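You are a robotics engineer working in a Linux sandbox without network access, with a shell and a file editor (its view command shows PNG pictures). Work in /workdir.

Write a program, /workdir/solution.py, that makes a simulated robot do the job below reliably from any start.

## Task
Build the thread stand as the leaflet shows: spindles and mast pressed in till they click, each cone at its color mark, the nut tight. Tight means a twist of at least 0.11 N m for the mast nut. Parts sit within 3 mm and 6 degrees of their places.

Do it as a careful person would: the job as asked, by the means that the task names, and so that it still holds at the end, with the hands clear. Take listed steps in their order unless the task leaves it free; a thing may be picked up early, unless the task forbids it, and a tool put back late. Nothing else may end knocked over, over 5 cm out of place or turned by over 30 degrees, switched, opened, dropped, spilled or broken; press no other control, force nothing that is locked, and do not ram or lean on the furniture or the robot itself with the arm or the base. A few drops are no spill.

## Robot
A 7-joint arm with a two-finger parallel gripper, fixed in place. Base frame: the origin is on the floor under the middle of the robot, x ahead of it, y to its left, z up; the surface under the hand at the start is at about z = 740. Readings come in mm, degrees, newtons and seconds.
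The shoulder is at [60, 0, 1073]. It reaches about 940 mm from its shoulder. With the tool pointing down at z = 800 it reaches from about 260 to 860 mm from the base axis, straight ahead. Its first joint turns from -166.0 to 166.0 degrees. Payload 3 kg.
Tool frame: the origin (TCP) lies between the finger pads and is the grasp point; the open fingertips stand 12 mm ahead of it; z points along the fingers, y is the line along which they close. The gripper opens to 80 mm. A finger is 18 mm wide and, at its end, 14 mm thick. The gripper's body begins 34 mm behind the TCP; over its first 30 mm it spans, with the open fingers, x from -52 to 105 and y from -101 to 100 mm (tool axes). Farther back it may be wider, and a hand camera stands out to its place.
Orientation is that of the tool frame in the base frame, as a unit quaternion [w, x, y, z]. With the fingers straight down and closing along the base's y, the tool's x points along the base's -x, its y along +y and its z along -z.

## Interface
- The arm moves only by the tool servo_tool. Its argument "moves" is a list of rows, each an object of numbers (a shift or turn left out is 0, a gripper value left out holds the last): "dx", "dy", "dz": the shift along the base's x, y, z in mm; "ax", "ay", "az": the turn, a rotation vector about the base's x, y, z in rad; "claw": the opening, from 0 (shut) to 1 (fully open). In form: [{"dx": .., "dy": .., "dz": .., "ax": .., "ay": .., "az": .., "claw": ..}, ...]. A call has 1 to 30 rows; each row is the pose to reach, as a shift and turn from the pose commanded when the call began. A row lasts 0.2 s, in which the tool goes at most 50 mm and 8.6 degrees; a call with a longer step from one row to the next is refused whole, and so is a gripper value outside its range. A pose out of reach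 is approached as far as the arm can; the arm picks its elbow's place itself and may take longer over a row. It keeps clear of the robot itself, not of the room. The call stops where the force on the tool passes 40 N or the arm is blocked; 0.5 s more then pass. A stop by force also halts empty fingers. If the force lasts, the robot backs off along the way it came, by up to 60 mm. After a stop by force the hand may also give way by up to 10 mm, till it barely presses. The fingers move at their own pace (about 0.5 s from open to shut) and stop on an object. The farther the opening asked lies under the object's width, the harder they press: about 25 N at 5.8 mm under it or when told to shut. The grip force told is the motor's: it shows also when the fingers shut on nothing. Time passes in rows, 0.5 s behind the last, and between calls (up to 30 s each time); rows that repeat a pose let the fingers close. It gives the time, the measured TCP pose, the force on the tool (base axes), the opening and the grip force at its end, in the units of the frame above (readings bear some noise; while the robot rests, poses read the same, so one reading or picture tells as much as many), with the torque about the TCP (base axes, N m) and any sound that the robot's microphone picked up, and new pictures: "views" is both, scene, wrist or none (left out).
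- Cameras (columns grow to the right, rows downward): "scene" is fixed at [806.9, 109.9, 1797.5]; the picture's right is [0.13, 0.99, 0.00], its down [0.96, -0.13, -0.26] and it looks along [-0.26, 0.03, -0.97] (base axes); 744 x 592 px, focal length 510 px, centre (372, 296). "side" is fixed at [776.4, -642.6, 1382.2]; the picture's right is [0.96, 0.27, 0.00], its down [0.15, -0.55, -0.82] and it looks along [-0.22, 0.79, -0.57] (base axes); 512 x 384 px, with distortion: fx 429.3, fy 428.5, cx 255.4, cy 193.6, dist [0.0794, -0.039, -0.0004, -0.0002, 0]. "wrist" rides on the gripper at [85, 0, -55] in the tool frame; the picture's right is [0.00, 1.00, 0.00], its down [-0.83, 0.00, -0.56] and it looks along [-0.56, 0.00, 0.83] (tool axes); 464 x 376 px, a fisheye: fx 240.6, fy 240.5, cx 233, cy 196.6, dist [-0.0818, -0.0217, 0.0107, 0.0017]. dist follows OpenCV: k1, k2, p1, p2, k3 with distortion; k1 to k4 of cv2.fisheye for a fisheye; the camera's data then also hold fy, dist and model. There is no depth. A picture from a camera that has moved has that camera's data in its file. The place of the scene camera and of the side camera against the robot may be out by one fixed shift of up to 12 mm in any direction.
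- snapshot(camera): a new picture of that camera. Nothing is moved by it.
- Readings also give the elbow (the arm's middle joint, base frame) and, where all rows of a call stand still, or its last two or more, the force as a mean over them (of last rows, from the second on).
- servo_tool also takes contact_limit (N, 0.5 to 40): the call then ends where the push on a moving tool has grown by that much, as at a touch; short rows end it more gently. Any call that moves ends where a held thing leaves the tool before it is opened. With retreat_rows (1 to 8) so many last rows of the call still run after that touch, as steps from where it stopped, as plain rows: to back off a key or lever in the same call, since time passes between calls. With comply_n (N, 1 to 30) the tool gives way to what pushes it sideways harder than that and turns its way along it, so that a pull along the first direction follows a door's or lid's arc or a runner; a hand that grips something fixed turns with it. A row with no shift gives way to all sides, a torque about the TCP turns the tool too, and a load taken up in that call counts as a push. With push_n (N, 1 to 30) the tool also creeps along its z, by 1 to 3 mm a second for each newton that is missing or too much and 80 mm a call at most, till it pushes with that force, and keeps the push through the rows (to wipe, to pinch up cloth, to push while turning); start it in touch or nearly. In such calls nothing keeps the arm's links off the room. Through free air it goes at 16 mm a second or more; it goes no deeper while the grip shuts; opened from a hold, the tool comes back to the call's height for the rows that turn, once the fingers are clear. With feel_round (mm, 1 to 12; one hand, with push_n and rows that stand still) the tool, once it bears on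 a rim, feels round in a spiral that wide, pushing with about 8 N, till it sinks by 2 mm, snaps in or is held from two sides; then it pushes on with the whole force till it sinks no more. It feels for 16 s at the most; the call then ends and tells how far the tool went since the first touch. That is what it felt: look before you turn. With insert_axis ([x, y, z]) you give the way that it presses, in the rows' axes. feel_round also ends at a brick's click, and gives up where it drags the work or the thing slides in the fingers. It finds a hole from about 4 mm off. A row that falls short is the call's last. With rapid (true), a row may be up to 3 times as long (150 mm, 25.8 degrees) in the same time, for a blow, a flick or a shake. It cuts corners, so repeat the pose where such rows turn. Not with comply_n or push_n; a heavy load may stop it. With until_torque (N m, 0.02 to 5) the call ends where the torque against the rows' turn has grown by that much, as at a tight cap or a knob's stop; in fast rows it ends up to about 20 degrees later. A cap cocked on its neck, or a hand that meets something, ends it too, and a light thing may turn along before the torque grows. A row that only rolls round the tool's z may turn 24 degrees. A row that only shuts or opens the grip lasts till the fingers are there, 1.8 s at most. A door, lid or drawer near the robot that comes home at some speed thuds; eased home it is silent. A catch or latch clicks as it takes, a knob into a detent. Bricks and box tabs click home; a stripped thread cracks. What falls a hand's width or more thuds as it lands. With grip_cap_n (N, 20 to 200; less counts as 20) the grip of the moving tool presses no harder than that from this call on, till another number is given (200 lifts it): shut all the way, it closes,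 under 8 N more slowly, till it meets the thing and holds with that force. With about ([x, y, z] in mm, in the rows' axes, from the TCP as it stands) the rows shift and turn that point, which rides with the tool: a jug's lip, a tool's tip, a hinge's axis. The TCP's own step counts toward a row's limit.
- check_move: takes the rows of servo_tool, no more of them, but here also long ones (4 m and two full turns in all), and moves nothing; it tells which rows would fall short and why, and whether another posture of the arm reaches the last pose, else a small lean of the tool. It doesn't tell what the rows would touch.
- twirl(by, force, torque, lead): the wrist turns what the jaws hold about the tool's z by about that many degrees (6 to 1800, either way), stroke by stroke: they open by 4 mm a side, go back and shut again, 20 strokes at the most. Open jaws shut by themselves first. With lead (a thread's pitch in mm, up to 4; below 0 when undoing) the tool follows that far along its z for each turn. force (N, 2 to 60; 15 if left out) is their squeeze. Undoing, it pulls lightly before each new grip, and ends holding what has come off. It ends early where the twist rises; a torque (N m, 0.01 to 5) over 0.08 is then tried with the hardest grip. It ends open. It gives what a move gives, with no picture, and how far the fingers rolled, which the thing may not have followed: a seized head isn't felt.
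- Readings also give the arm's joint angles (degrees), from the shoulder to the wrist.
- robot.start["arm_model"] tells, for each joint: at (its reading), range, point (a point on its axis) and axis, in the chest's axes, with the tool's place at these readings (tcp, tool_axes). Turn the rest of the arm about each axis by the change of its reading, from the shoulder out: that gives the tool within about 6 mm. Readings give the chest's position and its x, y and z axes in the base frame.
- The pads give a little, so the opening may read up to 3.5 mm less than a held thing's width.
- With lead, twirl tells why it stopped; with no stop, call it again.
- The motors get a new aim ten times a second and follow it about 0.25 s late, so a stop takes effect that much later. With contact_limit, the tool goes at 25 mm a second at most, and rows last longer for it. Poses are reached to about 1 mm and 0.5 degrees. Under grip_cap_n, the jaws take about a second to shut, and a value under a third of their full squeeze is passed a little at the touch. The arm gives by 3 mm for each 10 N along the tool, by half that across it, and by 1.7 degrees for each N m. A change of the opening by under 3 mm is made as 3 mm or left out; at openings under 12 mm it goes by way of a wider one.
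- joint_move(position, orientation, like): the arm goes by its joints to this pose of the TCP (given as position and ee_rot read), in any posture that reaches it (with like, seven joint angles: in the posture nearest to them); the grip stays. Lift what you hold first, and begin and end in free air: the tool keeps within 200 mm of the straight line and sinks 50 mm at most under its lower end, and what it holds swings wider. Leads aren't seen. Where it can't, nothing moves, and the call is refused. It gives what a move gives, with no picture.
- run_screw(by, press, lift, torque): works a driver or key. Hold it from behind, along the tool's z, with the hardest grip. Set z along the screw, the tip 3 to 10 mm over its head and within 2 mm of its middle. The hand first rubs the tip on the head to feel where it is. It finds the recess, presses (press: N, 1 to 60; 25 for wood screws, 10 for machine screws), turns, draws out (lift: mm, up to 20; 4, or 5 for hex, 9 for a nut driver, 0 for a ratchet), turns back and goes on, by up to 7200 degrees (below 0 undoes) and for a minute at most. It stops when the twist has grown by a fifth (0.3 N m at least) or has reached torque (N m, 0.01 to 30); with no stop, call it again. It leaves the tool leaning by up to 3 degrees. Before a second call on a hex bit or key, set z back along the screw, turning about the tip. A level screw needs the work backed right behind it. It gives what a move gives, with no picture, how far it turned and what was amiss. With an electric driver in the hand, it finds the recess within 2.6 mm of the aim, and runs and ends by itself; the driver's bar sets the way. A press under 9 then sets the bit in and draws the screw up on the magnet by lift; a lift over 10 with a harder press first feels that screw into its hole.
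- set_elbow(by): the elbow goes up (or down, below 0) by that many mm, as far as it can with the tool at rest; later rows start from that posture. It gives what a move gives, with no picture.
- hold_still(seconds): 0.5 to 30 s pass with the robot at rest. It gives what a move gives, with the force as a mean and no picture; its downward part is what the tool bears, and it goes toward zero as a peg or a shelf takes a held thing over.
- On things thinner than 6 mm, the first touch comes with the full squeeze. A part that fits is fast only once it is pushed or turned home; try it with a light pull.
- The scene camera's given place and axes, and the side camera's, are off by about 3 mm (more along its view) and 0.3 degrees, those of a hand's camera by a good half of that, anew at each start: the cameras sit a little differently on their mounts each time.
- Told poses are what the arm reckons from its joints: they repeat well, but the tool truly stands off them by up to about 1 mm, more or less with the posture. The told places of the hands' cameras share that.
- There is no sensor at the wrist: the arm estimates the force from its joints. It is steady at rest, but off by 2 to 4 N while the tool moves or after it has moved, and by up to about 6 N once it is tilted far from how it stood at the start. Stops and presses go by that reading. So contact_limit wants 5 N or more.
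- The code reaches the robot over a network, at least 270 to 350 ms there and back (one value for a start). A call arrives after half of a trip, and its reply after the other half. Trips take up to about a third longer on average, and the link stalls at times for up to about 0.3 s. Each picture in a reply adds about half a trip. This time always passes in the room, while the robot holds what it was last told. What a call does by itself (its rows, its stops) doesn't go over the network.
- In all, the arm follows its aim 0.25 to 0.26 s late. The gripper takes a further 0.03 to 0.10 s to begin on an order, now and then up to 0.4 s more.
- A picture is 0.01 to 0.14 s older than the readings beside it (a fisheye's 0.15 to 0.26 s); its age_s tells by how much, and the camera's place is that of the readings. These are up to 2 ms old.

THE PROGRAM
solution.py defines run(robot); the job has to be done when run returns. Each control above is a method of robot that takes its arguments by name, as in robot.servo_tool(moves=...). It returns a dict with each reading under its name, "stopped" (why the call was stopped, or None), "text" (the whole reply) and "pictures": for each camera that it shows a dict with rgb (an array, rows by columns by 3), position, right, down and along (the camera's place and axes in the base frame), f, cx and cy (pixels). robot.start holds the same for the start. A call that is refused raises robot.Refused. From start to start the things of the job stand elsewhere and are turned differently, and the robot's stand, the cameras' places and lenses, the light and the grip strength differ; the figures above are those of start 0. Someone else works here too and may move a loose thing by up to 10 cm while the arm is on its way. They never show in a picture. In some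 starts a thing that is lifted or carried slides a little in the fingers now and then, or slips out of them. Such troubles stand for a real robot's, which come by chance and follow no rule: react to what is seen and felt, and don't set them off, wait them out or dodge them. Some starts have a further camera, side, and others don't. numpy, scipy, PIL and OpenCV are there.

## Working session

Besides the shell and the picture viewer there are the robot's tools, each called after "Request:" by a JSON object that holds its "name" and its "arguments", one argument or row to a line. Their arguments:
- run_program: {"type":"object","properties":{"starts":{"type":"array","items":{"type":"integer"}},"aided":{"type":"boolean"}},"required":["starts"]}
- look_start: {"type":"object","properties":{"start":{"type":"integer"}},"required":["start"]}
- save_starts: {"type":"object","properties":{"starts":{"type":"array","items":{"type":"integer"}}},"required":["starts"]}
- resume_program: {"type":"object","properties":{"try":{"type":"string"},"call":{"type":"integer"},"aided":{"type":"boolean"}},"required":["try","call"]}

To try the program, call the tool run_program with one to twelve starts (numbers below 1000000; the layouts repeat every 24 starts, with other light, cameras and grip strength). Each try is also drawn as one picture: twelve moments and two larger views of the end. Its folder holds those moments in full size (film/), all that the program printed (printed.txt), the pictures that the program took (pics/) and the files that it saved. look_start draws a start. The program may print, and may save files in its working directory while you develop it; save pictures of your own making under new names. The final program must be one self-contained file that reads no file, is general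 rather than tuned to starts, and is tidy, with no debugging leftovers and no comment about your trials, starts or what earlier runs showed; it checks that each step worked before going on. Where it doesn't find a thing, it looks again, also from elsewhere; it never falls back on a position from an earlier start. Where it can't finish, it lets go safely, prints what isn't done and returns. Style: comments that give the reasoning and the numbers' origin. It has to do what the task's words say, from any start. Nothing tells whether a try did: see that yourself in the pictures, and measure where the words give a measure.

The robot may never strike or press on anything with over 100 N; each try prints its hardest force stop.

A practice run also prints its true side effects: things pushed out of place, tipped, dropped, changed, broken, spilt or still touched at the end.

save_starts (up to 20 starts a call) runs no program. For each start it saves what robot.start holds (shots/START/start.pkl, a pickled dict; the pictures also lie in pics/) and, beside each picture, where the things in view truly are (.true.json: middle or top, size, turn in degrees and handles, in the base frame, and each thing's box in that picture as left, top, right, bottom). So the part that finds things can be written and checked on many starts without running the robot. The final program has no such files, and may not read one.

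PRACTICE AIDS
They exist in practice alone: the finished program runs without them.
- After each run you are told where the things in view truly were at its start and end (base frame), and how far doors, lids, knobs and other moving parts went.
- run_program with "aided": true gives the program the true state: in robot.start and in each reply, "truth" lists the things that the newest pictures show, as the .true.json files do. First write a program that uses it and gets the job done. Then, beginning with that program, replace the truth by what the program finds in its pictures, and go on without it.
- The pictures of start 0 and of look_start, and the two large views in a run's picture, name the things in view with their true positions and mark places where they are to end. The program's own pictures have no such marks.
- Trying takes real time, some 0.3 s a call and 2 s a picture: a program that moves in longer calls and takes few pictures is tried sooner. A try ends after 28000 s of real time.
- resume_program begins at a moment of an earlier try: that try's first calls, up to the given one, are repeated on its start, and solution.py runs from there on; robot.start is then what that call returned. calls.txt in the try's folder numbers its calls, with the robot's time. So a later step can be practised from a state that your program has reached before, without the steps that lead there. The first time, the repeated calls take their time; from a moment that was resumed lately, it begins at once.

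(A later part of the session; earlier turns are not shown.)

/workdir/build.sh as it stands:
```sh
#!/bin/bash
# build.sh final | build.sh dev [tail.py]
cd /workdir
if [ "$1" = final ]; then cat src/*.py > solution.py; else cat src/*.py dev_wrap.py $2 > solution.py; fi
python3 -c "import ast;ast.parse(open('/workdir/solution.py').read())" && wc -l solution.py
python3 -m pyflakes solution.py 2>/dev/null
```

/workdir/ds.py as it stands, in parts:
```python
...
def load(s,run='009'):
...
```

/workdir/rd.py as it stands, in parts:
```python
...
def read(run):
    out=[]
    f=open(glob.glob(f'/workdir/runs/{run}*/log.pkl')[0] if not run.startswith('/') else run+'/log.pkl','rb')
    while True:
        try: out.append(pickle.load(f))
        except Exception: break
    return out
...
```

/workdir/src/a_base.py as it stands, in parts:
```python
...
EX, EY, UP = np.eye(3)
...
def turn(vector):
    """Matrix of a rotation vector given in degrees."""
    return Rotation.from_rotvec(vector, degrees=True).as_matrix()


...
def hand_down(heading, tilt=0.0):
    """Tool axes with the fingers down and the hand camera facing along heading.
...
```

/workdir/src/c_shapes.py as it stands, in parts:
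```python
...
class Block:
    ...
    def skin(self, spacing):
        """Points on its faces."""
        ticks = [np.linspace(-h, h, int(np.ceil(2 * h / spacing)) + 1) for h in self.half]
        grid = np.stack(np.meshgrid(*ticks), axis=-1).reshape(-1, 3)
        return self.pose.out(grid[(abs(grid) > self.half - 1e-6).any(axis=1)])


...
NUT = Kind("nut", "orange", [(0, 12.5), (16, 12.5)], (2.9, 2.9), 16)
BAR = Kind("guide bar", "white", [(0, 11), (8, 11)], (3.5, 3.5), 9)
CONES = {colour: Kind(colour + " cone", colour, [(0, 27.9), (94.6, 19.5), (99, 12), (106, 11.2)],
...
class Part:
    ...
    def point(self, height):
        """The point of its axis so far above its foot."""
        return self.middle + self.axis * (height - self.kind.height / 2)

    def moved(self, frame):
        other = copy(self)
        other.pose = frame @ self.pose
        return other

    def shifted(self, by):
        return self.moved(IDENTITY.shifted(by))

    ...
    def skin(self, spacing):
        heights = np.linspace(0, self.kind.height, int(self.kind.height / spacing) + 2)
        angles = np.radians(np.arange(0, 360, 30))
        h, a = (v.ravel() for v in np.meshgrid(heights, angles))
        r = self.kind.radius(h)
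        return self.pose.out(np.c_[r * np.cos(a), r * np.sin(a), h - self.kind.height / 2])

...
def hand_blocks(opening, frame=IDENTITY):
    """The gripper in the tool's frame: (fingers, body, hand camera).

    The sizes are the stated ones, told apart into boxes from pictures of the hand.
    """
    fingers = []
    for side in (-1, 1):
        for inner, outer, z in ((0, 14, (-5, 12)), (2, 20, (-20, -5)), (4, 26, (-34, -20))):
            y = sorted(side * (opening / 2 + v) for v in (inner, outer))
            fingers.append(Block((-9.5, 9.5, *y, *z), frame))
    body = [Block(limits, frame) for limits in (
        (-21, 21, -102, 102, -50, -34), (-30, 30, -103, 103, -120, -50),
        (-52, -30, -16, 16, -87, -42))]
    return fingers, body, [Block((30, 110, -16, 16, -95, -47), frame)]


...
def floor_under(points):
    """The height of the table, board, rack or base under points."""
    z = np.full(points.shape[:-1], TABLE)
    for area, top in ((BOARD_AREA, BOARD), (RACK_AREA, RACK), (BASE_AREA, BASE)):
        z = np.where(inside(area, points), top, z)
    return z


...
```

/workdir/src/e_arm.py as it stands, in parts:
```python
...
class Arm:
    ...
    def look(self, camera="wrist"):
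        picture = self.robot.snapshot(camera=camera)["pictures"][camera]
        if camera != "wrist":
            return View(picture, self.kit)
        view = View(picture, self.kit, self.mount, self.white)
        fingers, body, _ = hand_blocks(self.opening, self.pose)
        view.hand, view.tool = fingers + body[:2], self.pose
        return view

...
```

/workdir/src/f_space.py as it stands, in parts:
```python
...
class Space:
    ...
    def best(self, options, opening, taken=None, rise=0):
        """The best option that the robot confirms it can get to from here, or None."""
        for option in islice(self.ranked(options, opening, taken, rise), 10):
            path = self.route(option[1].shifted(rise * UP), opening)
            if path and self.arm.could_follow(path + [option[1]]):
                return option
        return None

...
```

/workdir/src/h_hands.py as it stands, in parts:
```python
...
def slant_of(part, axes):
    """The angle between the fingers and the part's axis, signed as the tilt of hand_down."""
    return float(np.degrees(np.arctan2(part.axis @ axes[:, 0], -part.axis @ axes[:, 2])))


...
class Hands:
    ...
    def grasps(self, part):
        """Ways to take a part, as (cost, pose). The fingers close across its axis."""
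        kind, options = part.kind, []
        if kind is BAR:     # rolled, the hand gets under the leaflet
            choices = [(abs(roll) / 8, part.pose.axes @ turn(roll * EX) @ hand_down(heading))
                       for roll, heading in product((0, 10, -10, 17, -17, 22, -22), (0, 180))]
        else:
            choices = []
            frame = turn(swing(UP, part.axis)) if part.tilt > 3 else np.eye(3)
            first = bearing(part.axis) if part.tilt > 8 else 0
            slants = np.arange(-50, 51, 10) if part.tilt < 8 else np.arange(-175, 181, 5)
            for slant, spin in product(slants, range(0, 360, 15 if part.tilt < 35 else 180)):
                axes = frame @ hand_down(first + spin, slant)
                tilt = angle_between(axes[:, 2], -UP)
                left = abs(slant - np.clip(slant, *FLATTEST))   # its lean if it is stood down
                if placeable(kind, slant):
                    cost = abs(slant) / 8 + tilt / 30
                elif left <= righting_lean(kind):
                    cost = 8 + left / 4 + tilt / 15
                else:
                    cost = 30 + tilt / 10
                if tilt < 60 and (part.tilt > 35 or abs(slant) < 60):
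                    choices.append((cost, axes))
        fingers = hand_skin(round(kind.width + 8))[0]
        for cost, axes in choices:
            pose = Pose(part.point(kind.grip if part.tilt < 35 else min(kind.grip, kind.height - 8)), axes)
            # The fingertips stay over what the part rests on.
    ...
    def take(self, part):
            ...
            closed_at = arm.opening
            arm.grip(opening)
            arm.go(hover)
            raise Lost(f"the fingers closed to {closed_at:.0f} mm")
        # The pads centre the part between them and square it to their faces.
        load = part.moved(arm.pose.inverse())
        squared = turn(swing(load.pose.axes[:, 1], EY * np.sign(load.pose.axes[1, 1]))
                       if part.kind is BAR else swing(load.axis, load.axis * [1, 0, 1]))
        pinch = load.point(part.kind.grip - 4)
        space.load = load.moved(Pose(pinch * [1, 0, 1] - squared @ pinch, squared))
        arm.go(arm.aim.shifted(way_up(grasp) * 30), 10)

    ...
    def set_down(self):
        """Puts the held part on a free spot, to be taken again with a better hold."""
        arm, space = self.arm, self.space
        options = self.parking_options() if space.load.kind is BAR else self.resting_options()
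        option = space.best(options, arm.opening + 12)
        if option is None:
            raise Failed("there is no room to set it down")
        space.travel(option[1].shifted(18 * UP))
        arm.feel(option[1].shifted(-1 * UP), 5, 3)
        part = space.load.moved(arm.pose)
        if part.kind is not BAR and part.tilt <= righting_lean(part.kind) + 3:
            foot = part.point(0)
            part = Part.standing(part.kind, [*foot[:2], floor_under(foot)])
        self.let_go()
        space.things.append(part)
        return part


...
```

```bash
cd /workdir && python3 - <<'E'
p='src/c_shapes.py'; s=open(p).read()
s=s.replace('''        (-21, 21, -102, 102, -50, -34), (-30, 30, -103, 103, -120, -50),
        (-52, -30, -16, 16, -87, -42))]''','''        (-21, 21, -100, 100, -50, -41), (-30, 30, -103, 103, -120, -50),
        (-21, 21, -92, 92, -41, -34), (-52, -30, -16, 16, -87, -42))]''')
s=s.replace('(3.5, 3.5), 9)','(3.5, 3.5), 4)')
open(p,'w').write(s)
p='src/e_arm.py'; s=open(p).read()
s=s.replace("fingers + body[:2], self.pose","fingers + body[:3], self.pose")
open(p,'w').write(s)
p='src/h_hands.py'; s=open(p).read()
s=s.replace('''        if kind is BAR:     # rolled, the hand gets under the leaflet
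            choices = [(abs(roll) / 8, part.pose.axes @ turn(roll * EX) @ hand_down(heading))
                       for roll, heading in product((0, 10, -10, 17, -17, 22, -22), (0, 180))]''','''        if kind is BAR:     # rolled by about 16 degrees, the hand fits between base and leaflet
            choices = [(roll ** 2 / 25, part.pose.axes @ turn(side * roll * EX) @ hand_down(heading))
                       for roll, side, heading in product((0, 16, 17.5, 19), (1, -1), (0, 180))]''')
s=s.replace("pinch = load.point(part.kind.grip - 4)","pinch = load.point(max(part.kind.grip - 4, part.kind.height / 2))")
s=s.replace('''        option = space.best(options, arm.opening + 12)
''','''        # Where the fingertips stand out under the part, it drops the last few millimetres.
        option = space.best([(cost + drop / 2, pose.shifted(drop * UP))
                             for cost, pose in options for drop in (0, 2.5, 5, 8)], arm.opening + 12)
''')
s=s.replace('''        part = space.load.moved(arm.pose)
        if part.kind''','''        part = space.load.moved(arm.pose)
        lowest = min(part.skin(8), key=lambda point: point[2])
        part = part.shifted((floor_under(part.middle) - lowest[2]) * UP)
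        if part.kind''')
open(p,'w').write(s)
E
export OMP_NUM_THREADS=1; python3 t2.py 53 2>&1 | tail -40
```

```text
took guide bar [  0.   0. 765.] 0 h-0 l16 sl 0 | set [-500. -110.  744.] 0 h90 l0
took spindle [-385.   -10.   794.5] 0 h150 l0 sl 0 | ('h120 l0', 0) t52 cpu4
took spindle [-345.   -10.   794.5] 0 h150 l0 sl 0 | ('h120 l0', 0) t80 cpu6
took spindle [-305.   -10.   794.5] 0 h150 l0 sl 0 | ('h120 l0', 0) t109 cpu8
took spindle [-265.   -10.   794.5] 0 h150 l10 sl 10 | ('h90 l10', 0) t138 cpu10
took foam pad [-339.9 -196.   753. ] 0 h135 l0 sl 0 | ('h135 l0', 33) t165 cpu13
took foam pad [-201.2 -226.7  753. ] 0 h105 l0 sl 0 | ('h135 l0', 33) t191 cpu16
took foam pad [-383.3  -73.7  753. ] 0 h105 l0 sl 0 | ('h45 l0', 33) t221 cpu18
took foam pad [-279.    45.3  751. ] 15 h60 l19 sl 5 | ('h30 l5', 30) t250 cpu25
took cone holder [ 105.  -239.3  768. ] 0 h30 l0 sl 0 | ('h45 l0', 9) t276 cpu26
took cone holder [-209.5 -304.5  759. ] 0 h45 l10 sl 10 | ('h30 l10', 6) t303 cpu28
took cone holder [-276.  -301.9  759. ] 0 h75 l10 sl 10 | ('h30 l10', 6) t332 cpu29
took cone holder [  -2.9 -333.7  754. ] 97 h90 l27 sl 70 | None t355 cpu30
set [-280.  -240.   773.7] 50 h-0 l20
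took cone holder [-280.  -240.   773.7] 50 h180 l50 sl 0 | ('h135 l0', 9) t393 cpu44
took lower mast [-225.  -10.  809.] 0 h180 l0 sl 0 | ('h150 l0', 0) t423 cpu46
took yellow cone [ 396.2 -183.4  802. ] 0 h120 l0 sl 0 | ('h150 l0', 0) t451 cpu47
took green cone [234.6 -55.1 802. ] 0 h120 l0 sl 0 | ('h180 l0', 0) t480 cpu48
took red cone [ 234.9 -159.8  802. ] 0 h135 l0 sl 0 | ('h150 l0', 0) t507 cpu49
took blue cone [373.8 -13.1 802. ] 0 h-165 l30 sl 30 | ('h45 l30', 0) t539 cpu51
took upper mast [-185.   -10.   817.2] 0 h75 l0 sl 0 | ('h60 l0', 0) t567 cpu52
took guide bar [-500. -110.  744.] 0 h90 l0 sl 0 | ('h0 l0', 0) t597 cpu53
took nut [ 300. -260.  757.] 0 h15 l0 sl 0 | ('h0 l0', 0) t626 cpu54
```

```bash
cd /workdir && python3 - <<'E'
p='src/h_hands.py'; s=open(p).read()
s=s.replace("np.arctan2(part.axis @ axes[:, 0], -part.axis @ axes[:, 2])","np.arctan2(-part.axis @ axes[:, 0], -part.axis @ axes[:, 2])")
s=s.replace("cost = abs(slant) / 8 + tilt / 30","cost = abs(slant) / 5 + tilt / 30").replace("cost = 8 + left / 4 + tilt / 15","cost = 12 + left / 4 + tilt / 15")
open(p,'w').write(s)
E
export OMP_NUM_THREADS=1; (python3 t2.py 53 2>&1 | grep -A2 " 97 "; python3 t2.py 48 2>&1 | grep -v "l0 sl 0 | ('h[-0-9]* l0" ) & (python3 t2.py 59 2>&1 | grep -v "l0 sl 0 | ('h[-0-9]* l0" > v/o59;  python3 t2.py 70 2>&1 | grep -v "l0 sl 0 | ('h[-0-9]* l0" >> v/o59); wait; echo; cat v/o59
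```

```text
took cone holder [  -2.9 -333.7  754. ] 97 h90 l27 sl -70 | None t355 cpu31
set [-311.1 -180.   767.9] 0 h-0 l58
took cone holder [-311.1 -180.   767.9] 0 h75 l0 sl 0 | ('h30 l0', 9) t390 cpu33
took guide bar [  0.   0. 765.] 0 h180 l16 sl 0 | set [-500. -190.  744.] 0 h-90 l0
took spindle [-265.   -10.   794.5] 0 h-150 l10 sl -10 | ('h165 l10', 0) t140 cpu10
took cone holder [-218.  -333.4  754. ] 97 h90 l8 sl -105 | None t355 cpu26
set [-350.  -180.   763.7] 95 h15 l10
took cone holder [-350.  -180.   763.7] 95 h-165 l55 sl 40 | None t385 cpu27
set [-350.  -180.   767.9] 0 h-45 l40
took blue cone [336.5  17.1 802. ] 0 h60 l20 sl 20 | ('h135 l20', 0) t564 cpu37

took guide bar [  0.   0. 765.] 0 h-0 l16 sl 0 | set [-500. -150.  744.] 0 h90 l0
took spindle [-265.   -10.   794.5] 0 h150 l10 sl -10 | ('h120 l10', 0) t138 cpu10
took foam pad [-332.1   46.9  751. ] 14 h90 l14 sl 0 | ('h45 l0', 33) t249 cpu20
took cone holder [ 168.1 -304.8  763. ] 19 h15 l19 sl 0 | ('h45 l0', 9) t303 cpu26
took cone holder [-121.9 -304.   763. ] 19 h45 l19 sl 0 | ('h45 l0', 9) t330 cpu29
took cone holder [-328.9 -301.1  763. ] 21 h90 l1 sl -20 | ('h30 l20', 6) t360 cpu32
took yellow cone [ 376.1 -224.7  802. ] 0 h135 l10 sl -10 | ('h165 l10', 0) t421 cpu35
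took blue cone [353.  -75.7 802. ] 0 h45 l20 sl 20 | ('h135 l20', 0) t507 cpu39
took guide bar [  0.   0. 765.] 0 h-0 l16 sl 0 | set [-500.  -70.  744.] 0 h90 l0
took spindle [-265.   -10.   794.5] 0 h150 l10 sl -10 | ('h90 l10', 0) t138 cpu11
took foam pad [-340.1   54.6  750. ] 12 h90 l12 sl 0 | ('h45 l0', 33) t250 cpu21
took cone holder [-234.6 -331.6  754. ] 97 h90 l8 sl -105 | None t354 cpu26
set [-350.  -180.   763.7] 95 h15 l10
took cone holder [-350.  -180.   763.7] 95 h-165 l55 sl 40 | None t385 cpu28
set [-350.  -180.   767.9] 0 h-45 l40
took blue cone [380.9 -66.6 802. ] 0 h180 l20 sl -20 | ('h45 l20', 0) t564 cpu38
```

```bash
cd /workdir && ./build.sh dev
```

```text
1818 solution.py
```

Request:
{"name": "run_program", "arguments": {
  "starts": [0,53,59],
  "aided": true
}}

```text
start 0: the program ran to its end; ended at 687 s after 527 calls; force stops 0; side effects: none; picture: runs/011_start0/film.png
truly, at the start (base frame, mm): foam pad middle [370.0, 483.0, 753.0], turned -49.0 degrees; cone holder middle [379.0, 215.0, 768.0], turned 179.0 degrees; yellow thread cone middle [806.0, -137.0, 802.0], turned -66.0 degrees; foam pad middle [467.0, 351.0, 753.0], turned 126.0 degrees; cone holder middle [283.0, 195.0, 754.0], turned -44.0 degrees; green thread cone middle [800.0, 72.0, 802.0], turned -45.0 degrees; foam pad middle [272.0, 445.0, 753.0], turned -148.0 degrees; cone holder middle [439.0, 132.0, 768.0], turned 9.0 degrees; red thread cone middle [726.0, -2.0, 802.0], turned -45.0 degrees; foam pad middle [339.0, 378.0, 753.0], turned -155.0 degrees; cone holder middle [613.0, 12.0, 768.0], turned -10.0 degrees; blue thread cone middle [923.0, 51.0, 802.0], turned 125.0 degrees; thread guide bar middle [673.0, 277.0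, 765.0], turned -45.0 degrees; spindle middle [394.0, 542.0, 794.0], turned -45.0 degrees; spindle middle [422.0, 514.0, 794.0], turned -45.0 degrees; spindle middle [450.0, 486.0, 794.0], turned -45.0 degrees
truly, at the end (base frame, mm): foam pad middle [415.0, 410.0, 753.0], turned -47.0 degrees; cone holder middle [379.0, 215.0, 768.0], turned 179.0 degrees; yellow thread cone middle [806.0, -137.0, 802.0], turned -66.0 degrees; foam pad middle [467.0, 351.0, 753.0], turned 126.0 degrees; cone holder middle [283.0, 195.0, 754.0], turned -44.0 degrees; green thread cone middle [800.0, 72.0, 802.0], turned -45.0 degrees; foam pad middle [271.0, 443.0, 753.0], turned -135.0 degrees; cone holder middle [439.0, 132.0, 768.0], turned 9.0 degrees; red thread cone middle [726.0, -2.0, 802.0], turned -45.0 degrees; foam pad middle [504.0, 267.0, 775.0], turned 180.0 degrees; cone holder middle [613.0, 12.0, 768.0], turned -10.0 degrees; blue thread cone middle [923.0, 51.0, 802.0], turned 125.0 degrees; thread guide bar middle [187.0, 496.0, 744.0], turned 45.0 degrees; spindle middle [557.0, 214.0, 800.0], turned -89.0 degrees; spindle middle [610.0, 161.0, 800.0], turned -88.0 degrees; spindle middle [504.0, 267.0, 800.0], turned -74.0 degrees
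foam pad: the fingers closed to 44 mm
foam pad: the fingers closed to 43 mm
foam pad: it isn't where it was last seen
foam pad: the fingers closed to 44 mm
foam pad: the fingers closed to 40 mm
foam pad: the fingers closed to 42 mm
foam pad: the fingers closed to 40 mm
foam pad: the fingers closed to 43 mm
foam pad: the fingers closed to 40 mm
foam pad: the fingers closed to 40 mm
foam pad: the fingers closed to 39 mm
foam pad: the fingers closed to 43 mm
foam pad: the fingers closed to 43 mm
foam pad: the fingers closed to 43 mm
foam pad: the fingers closed to 43 mm
Stopped: the foam pad could not be fitted. Not fitted: foam pad, foam pad, foam pad, cone holder, cone holder, cone holder, cone holder, lower mast, yellow cone, green cone, red cone, blue cone, upper mast, guide bar, nut.
calls 527 time 686 real 1023

start 53: the program ran to its end; ended at 876 s after 582 calls; force stops 0; side effects: none; picture: runs/011_start53/film.png
truly, at the start (base frame, mm): foam pad middle [351.0, 426.0, 753.0], turned 173.0 degrees; cone holder middle [435.0, -27.0, 754.0], turned 145.0 degrees; yellow thread cone middle [823.0, -204.0, 802.0], turned -175.0 degrees; foam pad middle [509.0, 436.0, 751.0], turned -120.0 degrees; cone holder middle [310.0, 140.0, 759.0], turned -33.0 degrees; green thread cone middle [800.0, 1.0, 802.0], turned -45.0 degrees; foam pad middle [295.0, 309.0, 753.0], turned 5.0 degrees; cone holder middle [265.0, 189.0, 759.0], turned 91.0 degrees; red thread cone middle [726.0, -73.0, 802.0], turned -45.0 degrees; foam pad middle [371.0, 189.0, 753.0], turned 97.0 degrees; cone holder middle [578.0, -37.0, 768.0], turned -45.0 degrees; blue thread cone middle [928.0, -68.0, 802.0], turned -177.0 degrees; thread guide bar middle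 [673.0, 206.0, 765.0], turned -45.0 degrees; spindle middle [394.0, 472.0, 794.0], turned -45.0 degrees; spindle middle [422.0, 443.0, 794.0], turned -45.0 degrees; spindle middle [450.0, 415.0, 794.0], turned -45.0 degrees
truly, at the end (base frame, mm): foam pad middle [609.0, 91.0, 775.0], turned 107.0 degrees; cone holder middle [663.0, 37.0, 799.0], turned 24.0 degrees; yellow thread cone middle [505.0, 197.0, 833.0], turned -130.0 degrees; foam pad middle [663.0, 37.0, 775.0], turned -159.0 degrees; cone holder middle [557.0, 143.0, 799.0], turned -35.0 degrees; green thread cone middle [558.0, 144.0, 833.0], turned -60.0 degrees; foam pad middle [504.0, 197.0, 775.0], turned 5.0 degrees; cone holder middle [609.0, 91.0, 799.0], turned 51.0 degrees; red thread cone middle [726.0, -73.0, 802.0], turned -45.0 degrees; foam pad middle [557.0, 144.0, 775.0], turned 126.0 degrees; cone holder middle [504.0, 197.0, 799.0], turned -68.0 degrees; blue thread cone middle [928.0, -68.0, 802.0], turned -177.0 degrees; thread guide bar middle [243.0, 483.0, 744.0], turned 45.0 degrees; spindle middle [557.0, 143.0, 800.0], turned -89.0 degrees; spindle middle [504.0, 196.0, 800.0], turned -73.0 degrees; spindle middle [610.0, 90.0, 800.0], turned -77.0 degrees
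cone holder: it isn't where it was last seen
cone holder: it slipped out of the fingers
yellow cone: it isn't where it was last seen
red cone: it isn't where it was last seen
red cone: it isn't where it was last seen
red cone: it isn't where it was last seen
red cone: it isn't where it was last seen
red cone: it isn't where it was last seen
red cone: it isn't where it was last seen
red cone: it isn't where it was last seen
red cone: it isn't where it was last seen
Stopped: the red cone could not be fitted. Not fitted: red cone, blue cone, upper mast, guide bar, nut.
calls 582 time 876 real 1391

start 59: the program ran to its end; ended at 839 s after 584 calls; force stops 0; side effects: none; picture: runs/011_start59/film.png
truly, at the start (base frame, mm): foam pad middle [7.0, 530.0, 753.0], turned -99.0 degrees; cone holder middle [51.0, 321.0, 763.0], turned -150.0 degrees; yellow thread cone middle [756.0, 397.0, 802.0], turned 4.0 degrees; foam pad middle [162.0, 540.0, 753.0], turned -49.0 degrees; cone holder middle [258.0, 318.0, 763.0], turned 32.0 degrees; green thread cone middle [615.0, 567.0, 802.0], turned 0.0 degrees; foam pad middle [48.0, 669.0, 751.0], turned -21.0 degrees; cone holder middle [548.0, 317.0, 763.0], turned 98.0 degrees; red thread cone middle [615.0, 462.0, 802.0], turned 0.0 degrees; foam pad middle [147.0, 400.0, 753.0], turned -100.0 degrees; cone holder middle [446.0, 401.0, 768.0], turned -160.0 degrees; blue thread cone middle [733.0, 546.0, 802.0], turned 39.0 degrees; thread guide bar middle [380.0, 622.0, 765.0], turned 0.0 degrees; spindle middle [-5.0, 612.0, 794.0], turned 0.0 degrees; spindle middle [35.0, 612.0, 794.0], turned 0.0 degrees; spindle middle [75.0, 612.0, 794.0], turned 0.0 degrees
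truly, at the end (base frame, mm): foam pad middle [268.0, 495.0, 775.0], turned -130.0 degrees; cone holder middle [492.0, 495.0, 799.0], turned 144.0 degrees; yellow thread cone middle [268.0, 497.0, 833.0], turned 54.0 degrees; foam pad middle [418.0, 495.0, 775.0], turned -109.0 degrees; cone holder middle [343.0, 495.0, 799.0], turned 31.0 degrees; green thread cone middle [344.0, 496.0, 833.0], turned -15.0 degrees; foam pad middle [493.0, 494.0, 775.0], turned -78.0 degrees; cone holder middle [417.0, 494.0, 799.0], turned 112.0 degrees; red thread cone middle [615.0, 462.0, 802.0], turned 0.0 degrees; foam pad middle [342.0, 495.0, 775.0], turned -127.0 degrees; cone holder middle [268.0, 496.0, 799.0], turned -176.0 degrees; blue thread cone middle [733.0, 546.0, 802.0], turned 39.0 degrees; thread guide bar middle [-121.0, 474.0, 744.0], turned -90.0 degrees; spindle middle [268.0, 495.0, 800.0], turned -32.0 degrees; spindle middle [343.0, 495.0, 800.0], turned -32.0 degrees; spindle middle [418.0, 495.0, 800.0], turned -32.0 degrees
foam pad: it slipped out of the fingers
foam pad: it isn't where it was last seen
foam pad: the fingers closed to 44 mm
yellow cone: it isn't where it was last seen
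red cone: it isn't where it was last seen
red cone: it isn't where it was last seen
red cone: it isn't where it was last seen
red cone: it isn't where it was last seen
red cone: it isn't where it was last seen
red cone: it isn't where it was last seen
red cone: it isn't where it was last seen
red cone: it isn't where it was last seen
Stopped: the red cone could not be fitted. Not fitted: red cone, blue cone, upper mast, guide bar, nut.
The hand could not withdraw: the arm was stopped: out of reach.
calls 584 time 838 real 1379
```

```bash
cd /workdir && cut -c1-210 runs/011_start53/log.txt | head -150
```

```text
[18 t27] kit [673.6 206.4   0. ] -45.2 [-2.45, -1.16, 5.98, -0.11, 0.05, -0.14] shoulder [-286.1 -580.7 1072.9]
[21 t34] marks ('yellow', 'green', 'red', 'blue')
[27 t42] rods ['spindle [-385.3  -10.7  794.6] T0.2/137', 'spindle [-345.   -10.9  794.6] T0.4/134', 'spindle [-305.2  -10.7  794.5] T0.1/139', 'spindle [-265.1  -10.8  794.5] T0.2/31', 'lower mast [-225.2  -10
[30 t48] noted ['guide bar [ -0.4   0.2 765.5] T0.2/-3 yaw 0.1']
[48 t72] noted ['red cone [ 235.2 -159.2  802.6] T0.0/-143', 'yellow cone [ 396.5 -182.9  801.9] T0.0/132', 'green cone [235.3 -54.8 803.4] T0.0/157', 'blue cone [374.4 -12.5 802.3] T0.0/145', 'foam pad [-383.2
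[52 t97] look_at guide bar [ -0.1  -0.2 766.2] T0.1/-176 yaw -0.0 L 0.9 was [-0.3  0.4 -0.7] true-est [-0.1 -0.5 -1.2] T0
[55 t102] look_again guide bar [  0.2  -0.2 765.6] T0.1/-10 yaw -0.1 L 0.9 was [-0.3 -0.1  0.6] true-est [-0.3 -0.6 -0.6] T0
[58 t106]     servo_tool {'contact_limit': 7} z 770.1 F [0.3 0.7 1.4] op 31.7 []
[60 t110] TOOK guide bar head -180 lean 16 slant 0 op 21.8 33.9 load [0.1 0.  4.5]
[63 t119]     servo_tool {'contact_limit': 5} z 753.1 F [-0.1  1.5  1.4] op 21.8 ['stopped in row 7: touch']
[65 t123] SET DOWN guide bar [-499.3 -110.1  744.1] T0.1/22 yaw 89.9 head -90 lean 0
[70 t129] look_at spindle [-345.3  -11.   794.6] T0.3/-56 L 0.67 was [0.3 0.1 0. ] true-est [ 0.1 -0.7 -0.6] T0
[74 t132] look_again spindle [-345.4  -11.1  794.5] T0.5/-40 L 0.79 was [0.1 0.  0.1] true-est [ 0.2 -0.7 -0.5] T0
[78 t138]     servo_tool {'contact_limit': 7} z 829.1 F [1.1 0.  0.1] op 25.7 []
[80 t141] TOOK spindle head -150 lean 0 slant 0 op 7.9 33.8 load [-0.5  0.   0.2]
[83 t146] check_load spindle L 0.8 -> 0.81 shift [-0.   0.1 -0.1] foot [ 0.5 -0.1 -0.1] turn [ 0.2  0.4 -0.1] true-est [-1.  -0.   0.4] T0
[84 t148] brought spindle ('head -180 lean 0', 'goal z', np.float64(835.0), 'short', 0, 'off', array([ 0.5, -0.2]))
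[85 t151]     servo_tool {'contact_limit': 7} z 834.9 F [ 0.6 -1.1 -2.1] op 7.9 ['heard: snap', 'stopped in row 6: touch']
[88 t155] BUILT spindle 

[93 t161] look_at spindle [-385.1  -11.3  794.6] T0.4/-40 L 0.7 was [-0.2  0.5 -0. ] true-est [-0.4  0.1 -0.6] T0
[97 t165] look_again spindle [-385.2  -11.4  794.7] T0.5/-21 L 0.68 was [ 0.1  0.1 -0.1] true-est [-0.3  0.2 -0.7] T0
[101 t170]     servo_tool {'contact_limit': 7} z 828.7 F [1.  1.5 0.3] op 26.0 []
[103 t173] TOOK spindle head -165 lean 0 slant 0 op 7.9 33.9 load [ 0.2  0.  -0.5]
[106 t180] check_load spindle L 0.81 -> 0.81 shift [-0.   0.1 -0.3] foot [ 1.   0.2 -0.3] turn [-0.   0.8  0.1] true-est [-0.5  0.1 -0.4] T1
[107 t182] brought spindle ('head 150 lean 0', 'goal z', np.float64(834.3), 'short', 0, 'off', array([-0.3,  0.1]))
[108 t184]     servo_tool {'contact_limit': 7} z 835.6 F [0.2 0.6 1.2] op 7.9 ['stopped in row 6: touch']
[109 t186]     servo_tool {'contact_limit': 28} z 834.4 F [-2.1 -0.1 -0.2] op 7.9 ['heard: snap', 'stopped in row 5: touch']
[111 t190] BUILT spindle 

[116 t195] look_at spindle [-305.2  -11.   794.5] T0.1/172 L 0.63 was [-0.   0.3 -0. ] true-est [-0.4 -0.6 -0.5] T0
[120 t199] look_again spindle [-305.   -11.   794.4] T0.3/-163 L 0.72 was [-0.2 -0.   0.1] true-est [-0.6 -0.7 -0.4] T0
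[124 t204]     servo_tool {'contact_limit': 7} z 828.6 F [ 0.1 -1.4  0.5] op 26.0 []
[126 t207] TOOK spindle head 150 lean 0 slant 0 op 7.9 34.1 load [-0.1  0.  -0.2]
[129 t214] check_load spindle L 0.85 -> 0.84 shift [-0.2  0.2 -0.3] foot [ 0.   0.3 -0.3] turn [-0.1  0.1 -0. ] true-est [-0.7 -0.3 -0.5] T0
[130 t216] brought spindle ('head 120 lean 0', 'goal z', np.float64(834.5), 'short', 0, 'off', array([-0.4,  0.3]))
[131 t218]     servo_tool {'contact_limit': 7} z 836.1 F [0.2 0.6 0.6] op 7.9 ['stopped in row 6: touch']
[132 t220]     servo_tool {'contact_limit': 28} z 834.8 F [-7.4 -1.3 24. ] op 7.9 ['heard: snap']
[134 t223] BUILT spindle 

[139 t229] look_at spindle [-265.1  -10.6  794.5] T0.5/-106 L 0.66 was [-0.  -0.2 -0. ] 
[143 t233] look_again spindle [-265.1  -10.7  794.5] T0.5/-105 L 0.71 was [-0.   0.1  0. ] 
[147 t239]     servo_tool {'contact_limit': 7} z 828.9 F [ 0.7  0.6 -1.2] op 26.0 []
[149 t242] TOOK spindle head 150 lean 10 slant -10 op 7.9 34.0 load [-0.2  0.   0.1]
[152 t249] check_load spindle L 0.83 -> 0.82 shift [-0.2  0.1 -0.1] foot [ 0.6  0.2 -0. ] turn [-0.   0.6 -0.1] 
[153 t251] brought spindle ('head 90 lean 9', 'goal z', np.float64(835.0), 'short', 0, 'off', array([0.3, 0.8]))
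[154 t253]     servo_tool {'contact_limit': 7} z 835.5 F [ 0.5  0.3 -1.2] op 7.9 ['heard: snap', 'stopped in row 6: touch']
[156 t256] BUILT spindle 

[161 t264] look_at foam pad [-339.7 -196.   752.8] T0.0/115 L 0.95 was [-0.2 -0.1  0.5] true-est [ 0.1 -0.3  0.2] T0
[165 t268] look_again foam pad [-339.6 -195.8  753. ] T0.0/140 L 0.94 was [-0.1 -0.2 -0.1] true-est [-0.  -0.5  0. ] T0
[169 t273]     servo_tool {'contact_limit': 7} z 762.0 F [-0.6 -0.5 -0.3] op 69.5 []
[171 t276] TOOK foam pad head 135 lean 0 slant 0 op 45.1 5.3 load [0.3 0.  1.2]
[174 t281] check_load foam pad L 0.56 -> 0.61 shift [-0.2  0.1 -0. ] foot [-0.1  0.1 -0. ] turn [-0.1  0.8  0. ] true-est [-0.2 -0.3  0.3] T0
[175 t283] brought foam pad ('head 135 lean 1', 'goal z', np.float64(784.2), 'short', 30, 'off', array([ 0.4, -0. ]))
[176 t286]     servo_tool {'contact_limit': 6} z 814.5 F [ 1.3 -0.3  1.4] op 45.1 []
[179 t289] height_over foam pad 0.5 L 0.9 true-est [-0.4  0.  -0. ] T0
[179 t289] BUILT foam pad 

[184 t295] look_at foam pad [-200.6 -226.5  752.9] T0.0/169 L 0.95 was [-0.3 -0.2  0.2] true-est [-0.4 -0.4  0.1] T0
[188 t300] look_again foam pad [-200.4 -226.4  752.9] T0.0/113 L 0.91 was [-0.2 -0.1 -0. ] true-est [-0.5 -0.6  0.1] T0
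[192 t304]     servo_tool {'contact_limit': 7} z 762.2 F [ 1.1  1.1 -0.5] op 70.0 []
[194 t308] TOOK foam pad head 105 lean 0 slant 0 op 44.9 2.8 load [0.1 0.  1.6]
[197 t312] check_load foam pad L 0.2 -> 0.55 shift [-0.3  0.1 -2. ] foot [ 0.1  0.1 -2.1] turn [-0.1  1.9  0.1] true-est [-1.   0.7 -1.4] T0
[198 t314] brought foam pad ('head 135 lean 2', 'goal z', np.float64(782.5), 'short', 30, 'off', array([0.3, 0. ]))
[199 t317]     servo_tool {'contact_limit': 6} z 812.8 F [2.1 1.7 1.1] op 44.9 []
[202 t321] height_over foam pad 0.0 L 0.94 true-est [-0.4  0.3 -0. ] T0
[202 t321] BUILT foam pad 

[207 t329] look_at foam pad [-383.2  -73.6  753.1] T0.0/108 L 0.94 was [ 0.  -0.3  0.5] true-est [ 0.  -0.5 -0.1] T0
[211 t333] look_again foam pad [-382.8  -73.4  753.2] T0.0/66 L 0.87 was [-0.4 -0.2 -0. ] true-est [-0.4 -0.7 -0.2] T0
[215 t338]     servo_tool {'contact_limit': 7} z 762.6 F [ 1.1 -0.5  0.3] op 69.7 []
[217 t341] TOOK foam pad head 105 lean 0 slant 0 op 44.9 4.0 load [ 0.7 -0.   1.4]
[220 t348] check_load foam pad L 0.46 -> 0.47 shift [-0.1  0.1  0.3] foot [0.  0.1 0.3] turn [-0.1  0.5  0.3] true-est [-0.8  0.  -0.2] T0
[221 t350] brought foam pad ('head 45 lean 1', 'goal z', np.float64(784.8), 'short', 30, 'off', array([0.2, 0.1]))
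[222 t353]     servo_tool {'contact_limit': 6} z 815.0 F [ 0.1  1.8 -1.6] op 44.9 []
[225 t356] height_over foam pad 0.0 L 0.88 true-est [-0.5 -0.9 -0. ] T0
[225 t356] BUILT foam pad 

[230 t365] look_at foam pad [-277.7   46.   748.8] T14.1/90 L 0.94 was [-0.6 -1.3  2.2] true-est [-1.2 -1.   2.2] T15
[233 t371] look_again foam pad [-278.    45.7  750.1] T14.8/91 L 0.9 was [ 0.2  0.3 -1.3] true-est [-0.9 -0.7  0.9] T15
[237 t377] look_again foam pad [-278.    45.7  750.3] T14.9/89 L 0.89 was [-0.   0.  -0.1] true-est [-1.  -0.7  0.7] T15
[241 t383] look_again foam pad [-277.9   45.7  750. ] T14.7/90 L 0.92 was [-0.   0.   0.3] true-est [-1.  -0.7  1. ] T15
[243 t387]     servo_tool {'contact_limit': 7} z 761.2 F [ 0.5 -0.2  0.5] op 60.7 []
[245 t390] TOOK foam pad head 59 lean 19 slant -5 op 45.1 4.3 load [-1.2  0.   3.3]
[248 t396] check_load foam pad L 0.57 -> 0.62 shift [-0.6  0.1 -0.3] foot [-0.8  0.1 -0.3] turn [-0.1 -1.1 -0.2] true-est [-2.1 -0.2  1. ] T1
[249 t398] brought foam pad ('head 29 lean 6', 'goal z', np.float64(786.2), 'short', 30, 'off', array([-0.1,  0.5]))
[250 t401]     servo_tool {'contact_limit': 6} z 816.0 F [1.4 1.1 0.2] op 44.7 []
[253 t405] height_over foam pad 1.0 L 0.85 true-est [ 0.2  0.1 -0. ] T0
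[253 t405] BUILT foam pad 

[258 t410] look_at cone holder [ 105.4 -239.2  767.6] T0.0/20 L 0.92 was [-0.1 -0.6  0.7] true-est [-0.2 -0.1  0.4] T0
[262 t414] look_again FAILED Lost it isn't where it was last seen cone holder [ 105.4 -239.2  767.6] T0.0/20
[262 t414] take FAILED Lost it isn't where it was last seen cone holder [ 105.3 -239.8  768.3] T0.0/36
[269 t425] noted ['cone holder [-210.1 -304.1  758.7] T0.0/-52', 'cone holder [-276.  -301.7  759. ] T0.0/-122', 'cone holder [  -3.3 -335.2  751.4] T88.2/-92', 'cone holder [  25.1 -243.8  767.9] T0.0/-40']
[274 t430] look_at cone holder [  25.2 -243.8  768. ] T0.0/-79 L 0.91 was [-0.1  0.  -0.2] true-est [ 0.2 -0.8 -0. ] T0
[278 t434] look_again cone holder [  25.5 -244.   768.2] T0.0/-77 L 0.83 was [-0.3  0.2 -0.2] true-est [-0.1 -0.6 -0.2] T0
[282 t440]     servo_tool {'contact_limit': 7} z 778.7 F [ 0.7  1.4 -0.3] op 46.6 []
[284 t443] TOOK cone holder head 60 lean 0 slant 0 op 26.6 33.5 load [ 0.6 -0.   0.4]
[287 t447] check_load cone holder L 0.72 -> 0.8 shift [-0.8  0.  -0. ] foot [-1.6  0.  -0. ] turn [-0.1 -1.7  0. ] true-est [-1.2 -1.1 -0.2] T0
[288 t450] brought cone holder ('head 45 lean 2', 'goal z', np.float64(808.4), 'short', 6, 'off', array([0.4, 0.2]))
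[289 t453]     servo_tool {'contact_limit': 6} z 814.7 F [ 2.2 -2.1  2. ] op 26.6 []
[292 t456] height_over cone holder 0.5 L 0.84 true-est [-1.1 -0.7  1.1] T0
[292 t456] BUILT cone holder 

[297 t462] look_at cone holder [-209.6 -303.6  758.9] T0.0/-91 L 0.91 was [-0.5 -0.5 -0.2] true-est [ 0.5 -1.2  0.1] T0
[301 t466] look_again cone holder [-209.6 -303.6  758.5] T0.0/-54 L 0.69 was [-0.   0.   0.4] true-est [ 0.5 -1.2  0.5] T0
[305 t471]     servo_tool {'contact_limit': 7} z 769.0 F [-0.1 -0.1  1.3] op 46.6 []
[307 t474] TOOK cone holder head 45 lean 10 slant -10 op 27.9 33.9 load [-0.   0.   0.5]
[310 t479] check_load cone holder L 0.65 -> 0.72 shift [-0.3  0.2 -0. ] foot [-1.1  0.3 -0.2] turn [-0.2 -1.5 -0.3] true-est [-1.4 -0.4 -0. ] T0
[311 t481] brought cone holder ('head 30 lean 11', 'goal z', np.float64(808.6), 'short', 6, 'off', array([0.5, 0.9]))
[312 t485]     servo_tool {'contact_limit': 6} z 815.0 F [-0.6  0.2  1.3] op 26.8 []
[315 t488] height_over cone holder 0.5 L 0.87 true-est [-0.4 -1.1  1.1] T0
[315 t488] BUILT cone holder 

[320 t494] look_at cone holder [-275.9 -301.3  759. ] T0.0/-58 L 0.87 was [-0.1 -0.4  0. ] true-est [ 0.2 -0.8  0. ] T0
[324 t498] look_again cone holder [-275.9 -301.3  758.3] T0.0/-43 L 0.78 was [0.  0.  0.7] true-est [ 0.3 -0.8  0.7] T0
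[328 t504]     servo_tool {'contact_limit': 7} z 768.4 F [-0.7  1.9  0.1] op 45.8 []
[330 t507] TOOK cone holder head 75 lean 10 slant -10 op 27.1 33.3 load [0.5 0.  0.2]
[333 t512] check_load cone holder L 0.66 -> 0.73 shift [-0.5  0.1 -0.2] foot [-0.7  0.  -0.2] turn [ 0.  -0.4  0.1] true-est [-1.9 -0.2  0.1] T0
[334 t514] brought cone holder ('head 30 lean 10', 'goal z', np.float64(808.0), 'short', 6, 'off', array([0. , 0.4]))
[335 t518]     servo_tool {'contact_limit': 6} z 814.3 F [ 1.7 -0.6  2. ] op 27.1 []
[338 t522] height_over cone holder 0.0 L 0.85 true-est [-1.2 -0.2  1.1] T0
[338 t522] BUILT cone holder 

[343 t527] look_at cone holder [  -2.3 -334.3  753. ] T93.7/-97 L 0.84 was [-0.9 -1.  -1.6] true-est [-0.3  0.5  1. ] T97
[347 t532] look_again cone holder [  -1.9 -334.5  753.5] T93.7/-97 L 0.79 was [-0.4  0.2 -0.4] true-est [-0.7  0.7  0.5] T97
[351 t537]     servo_tool {'contact_limit': 7} z 755.7 F [0.1 2.3 1.1] op 46.0 []
[353 t540] TOOK cone holder head 83 lean 29 slant -65 op 26.6 33.4 load [ 2.2 -0.   2.2]
[353 t540] brought cone holder None
[355 t546]     servo_tool {} z 898.5 F [-0.5 -0.6  2. ] op 0.0 ['heard: thud', 'stopped in row 22: the held thing left the tool']
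[355 t546] set_down FAILED Slipped it slipped out of the fingers
[355 t546] build_in FAILED Slipped it slipped out of the fingers cone holder [ 112.5 -127.   797.9] T0.0/0 spindle [ 112.5 -127.   800.5] T0.0/0
[363 t558] noted ['cone holder [-112.5 -127.   797.9] T0.0/0', 'cone holder [ -37.5 -127.   797.9] T0.0/0', 'cone holder [  37.5 -127.   797.9] T0.0/0', 'cone holder [-262.9 -153.8  762.3] T95.4/22']
[368 t566] look_at cone holder [-262.7 -154.1  763.5] T99.1/22 L 0.89 was [-0.3  0.3 -1.2] true-est [-0.  -0.2 -0.5] T97
[372 t571] look_again cone holder [-262.1 -153.8  763.8] T96.3/22 L 0.81 was [-0.6 -0.3 -0.3] true-est [-0.6 -0.5 -0.8] T97
[376 t576] look_again cone holder [-262.5 -154.2  763.1] T98.5/22 L 0.8 was [0.5 0.4 0.7] true-est [-0.2 -0.1 -0.1] T97
[380 t581]     servo_tool {'contact_limit': 7} z 765.1 F [-1.5  0.1  1.9] op 46.0 []
[382 t584] TOOK cone holder head 22 lean 43 slant 55 op 26.8 34.1 load [-2.4  0.   2.5]
[382 t584] brought cone holder None
[385 t603]     servo_tool {'contact_limit': 5} z 781.6 F [-0.6  1.  -3.2] op 26.8 ['stopped in row 7: touch']
[387 t606] SET DOWN cone holder [-312.2 -214.6  767.9] T0.0/0 head 120 lean 40
[387 t606] not built cone holder 

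[392 t611] look_at cone holder [-313.5 -213.7  768.3] T0.0/-51 L 0.9 was [ 1.3 -0.9 -0.4] true-est [ 0.8 -0.8 -0.3] T0
[396 t616] look_again cone holder [-313.4 -213.7  767.8] T0.0/-33 L 0.8 was [-0.1 -0.1  0.5] true-est [ 0.7 -0.9  0.2] T0
[400 t621]     servo_tool {'contact_limit': 7} z 777.4 F [0.3 0.7 1. ] op 46.0 []
[402 t624] TOOK cone holder head 120 lean 0 slant 0 op 27.1 33.5 load [-0.4 -0.  -0.3]
[405 t630] check_load cone holder L 0.64 -> 0.73 shift [-0.7  0.2  0.2] foot [-1.1  0.3  0.2] turn [-0.3 -0.8 -0.2] true-est [-1.5 -1.5  0.1] T0
[406 t632] brought cone holder ('head 45 lean 1', 'goal z', np.float64(808.0), 'short', 9, 'off', array([0.4, 0.3]))
```

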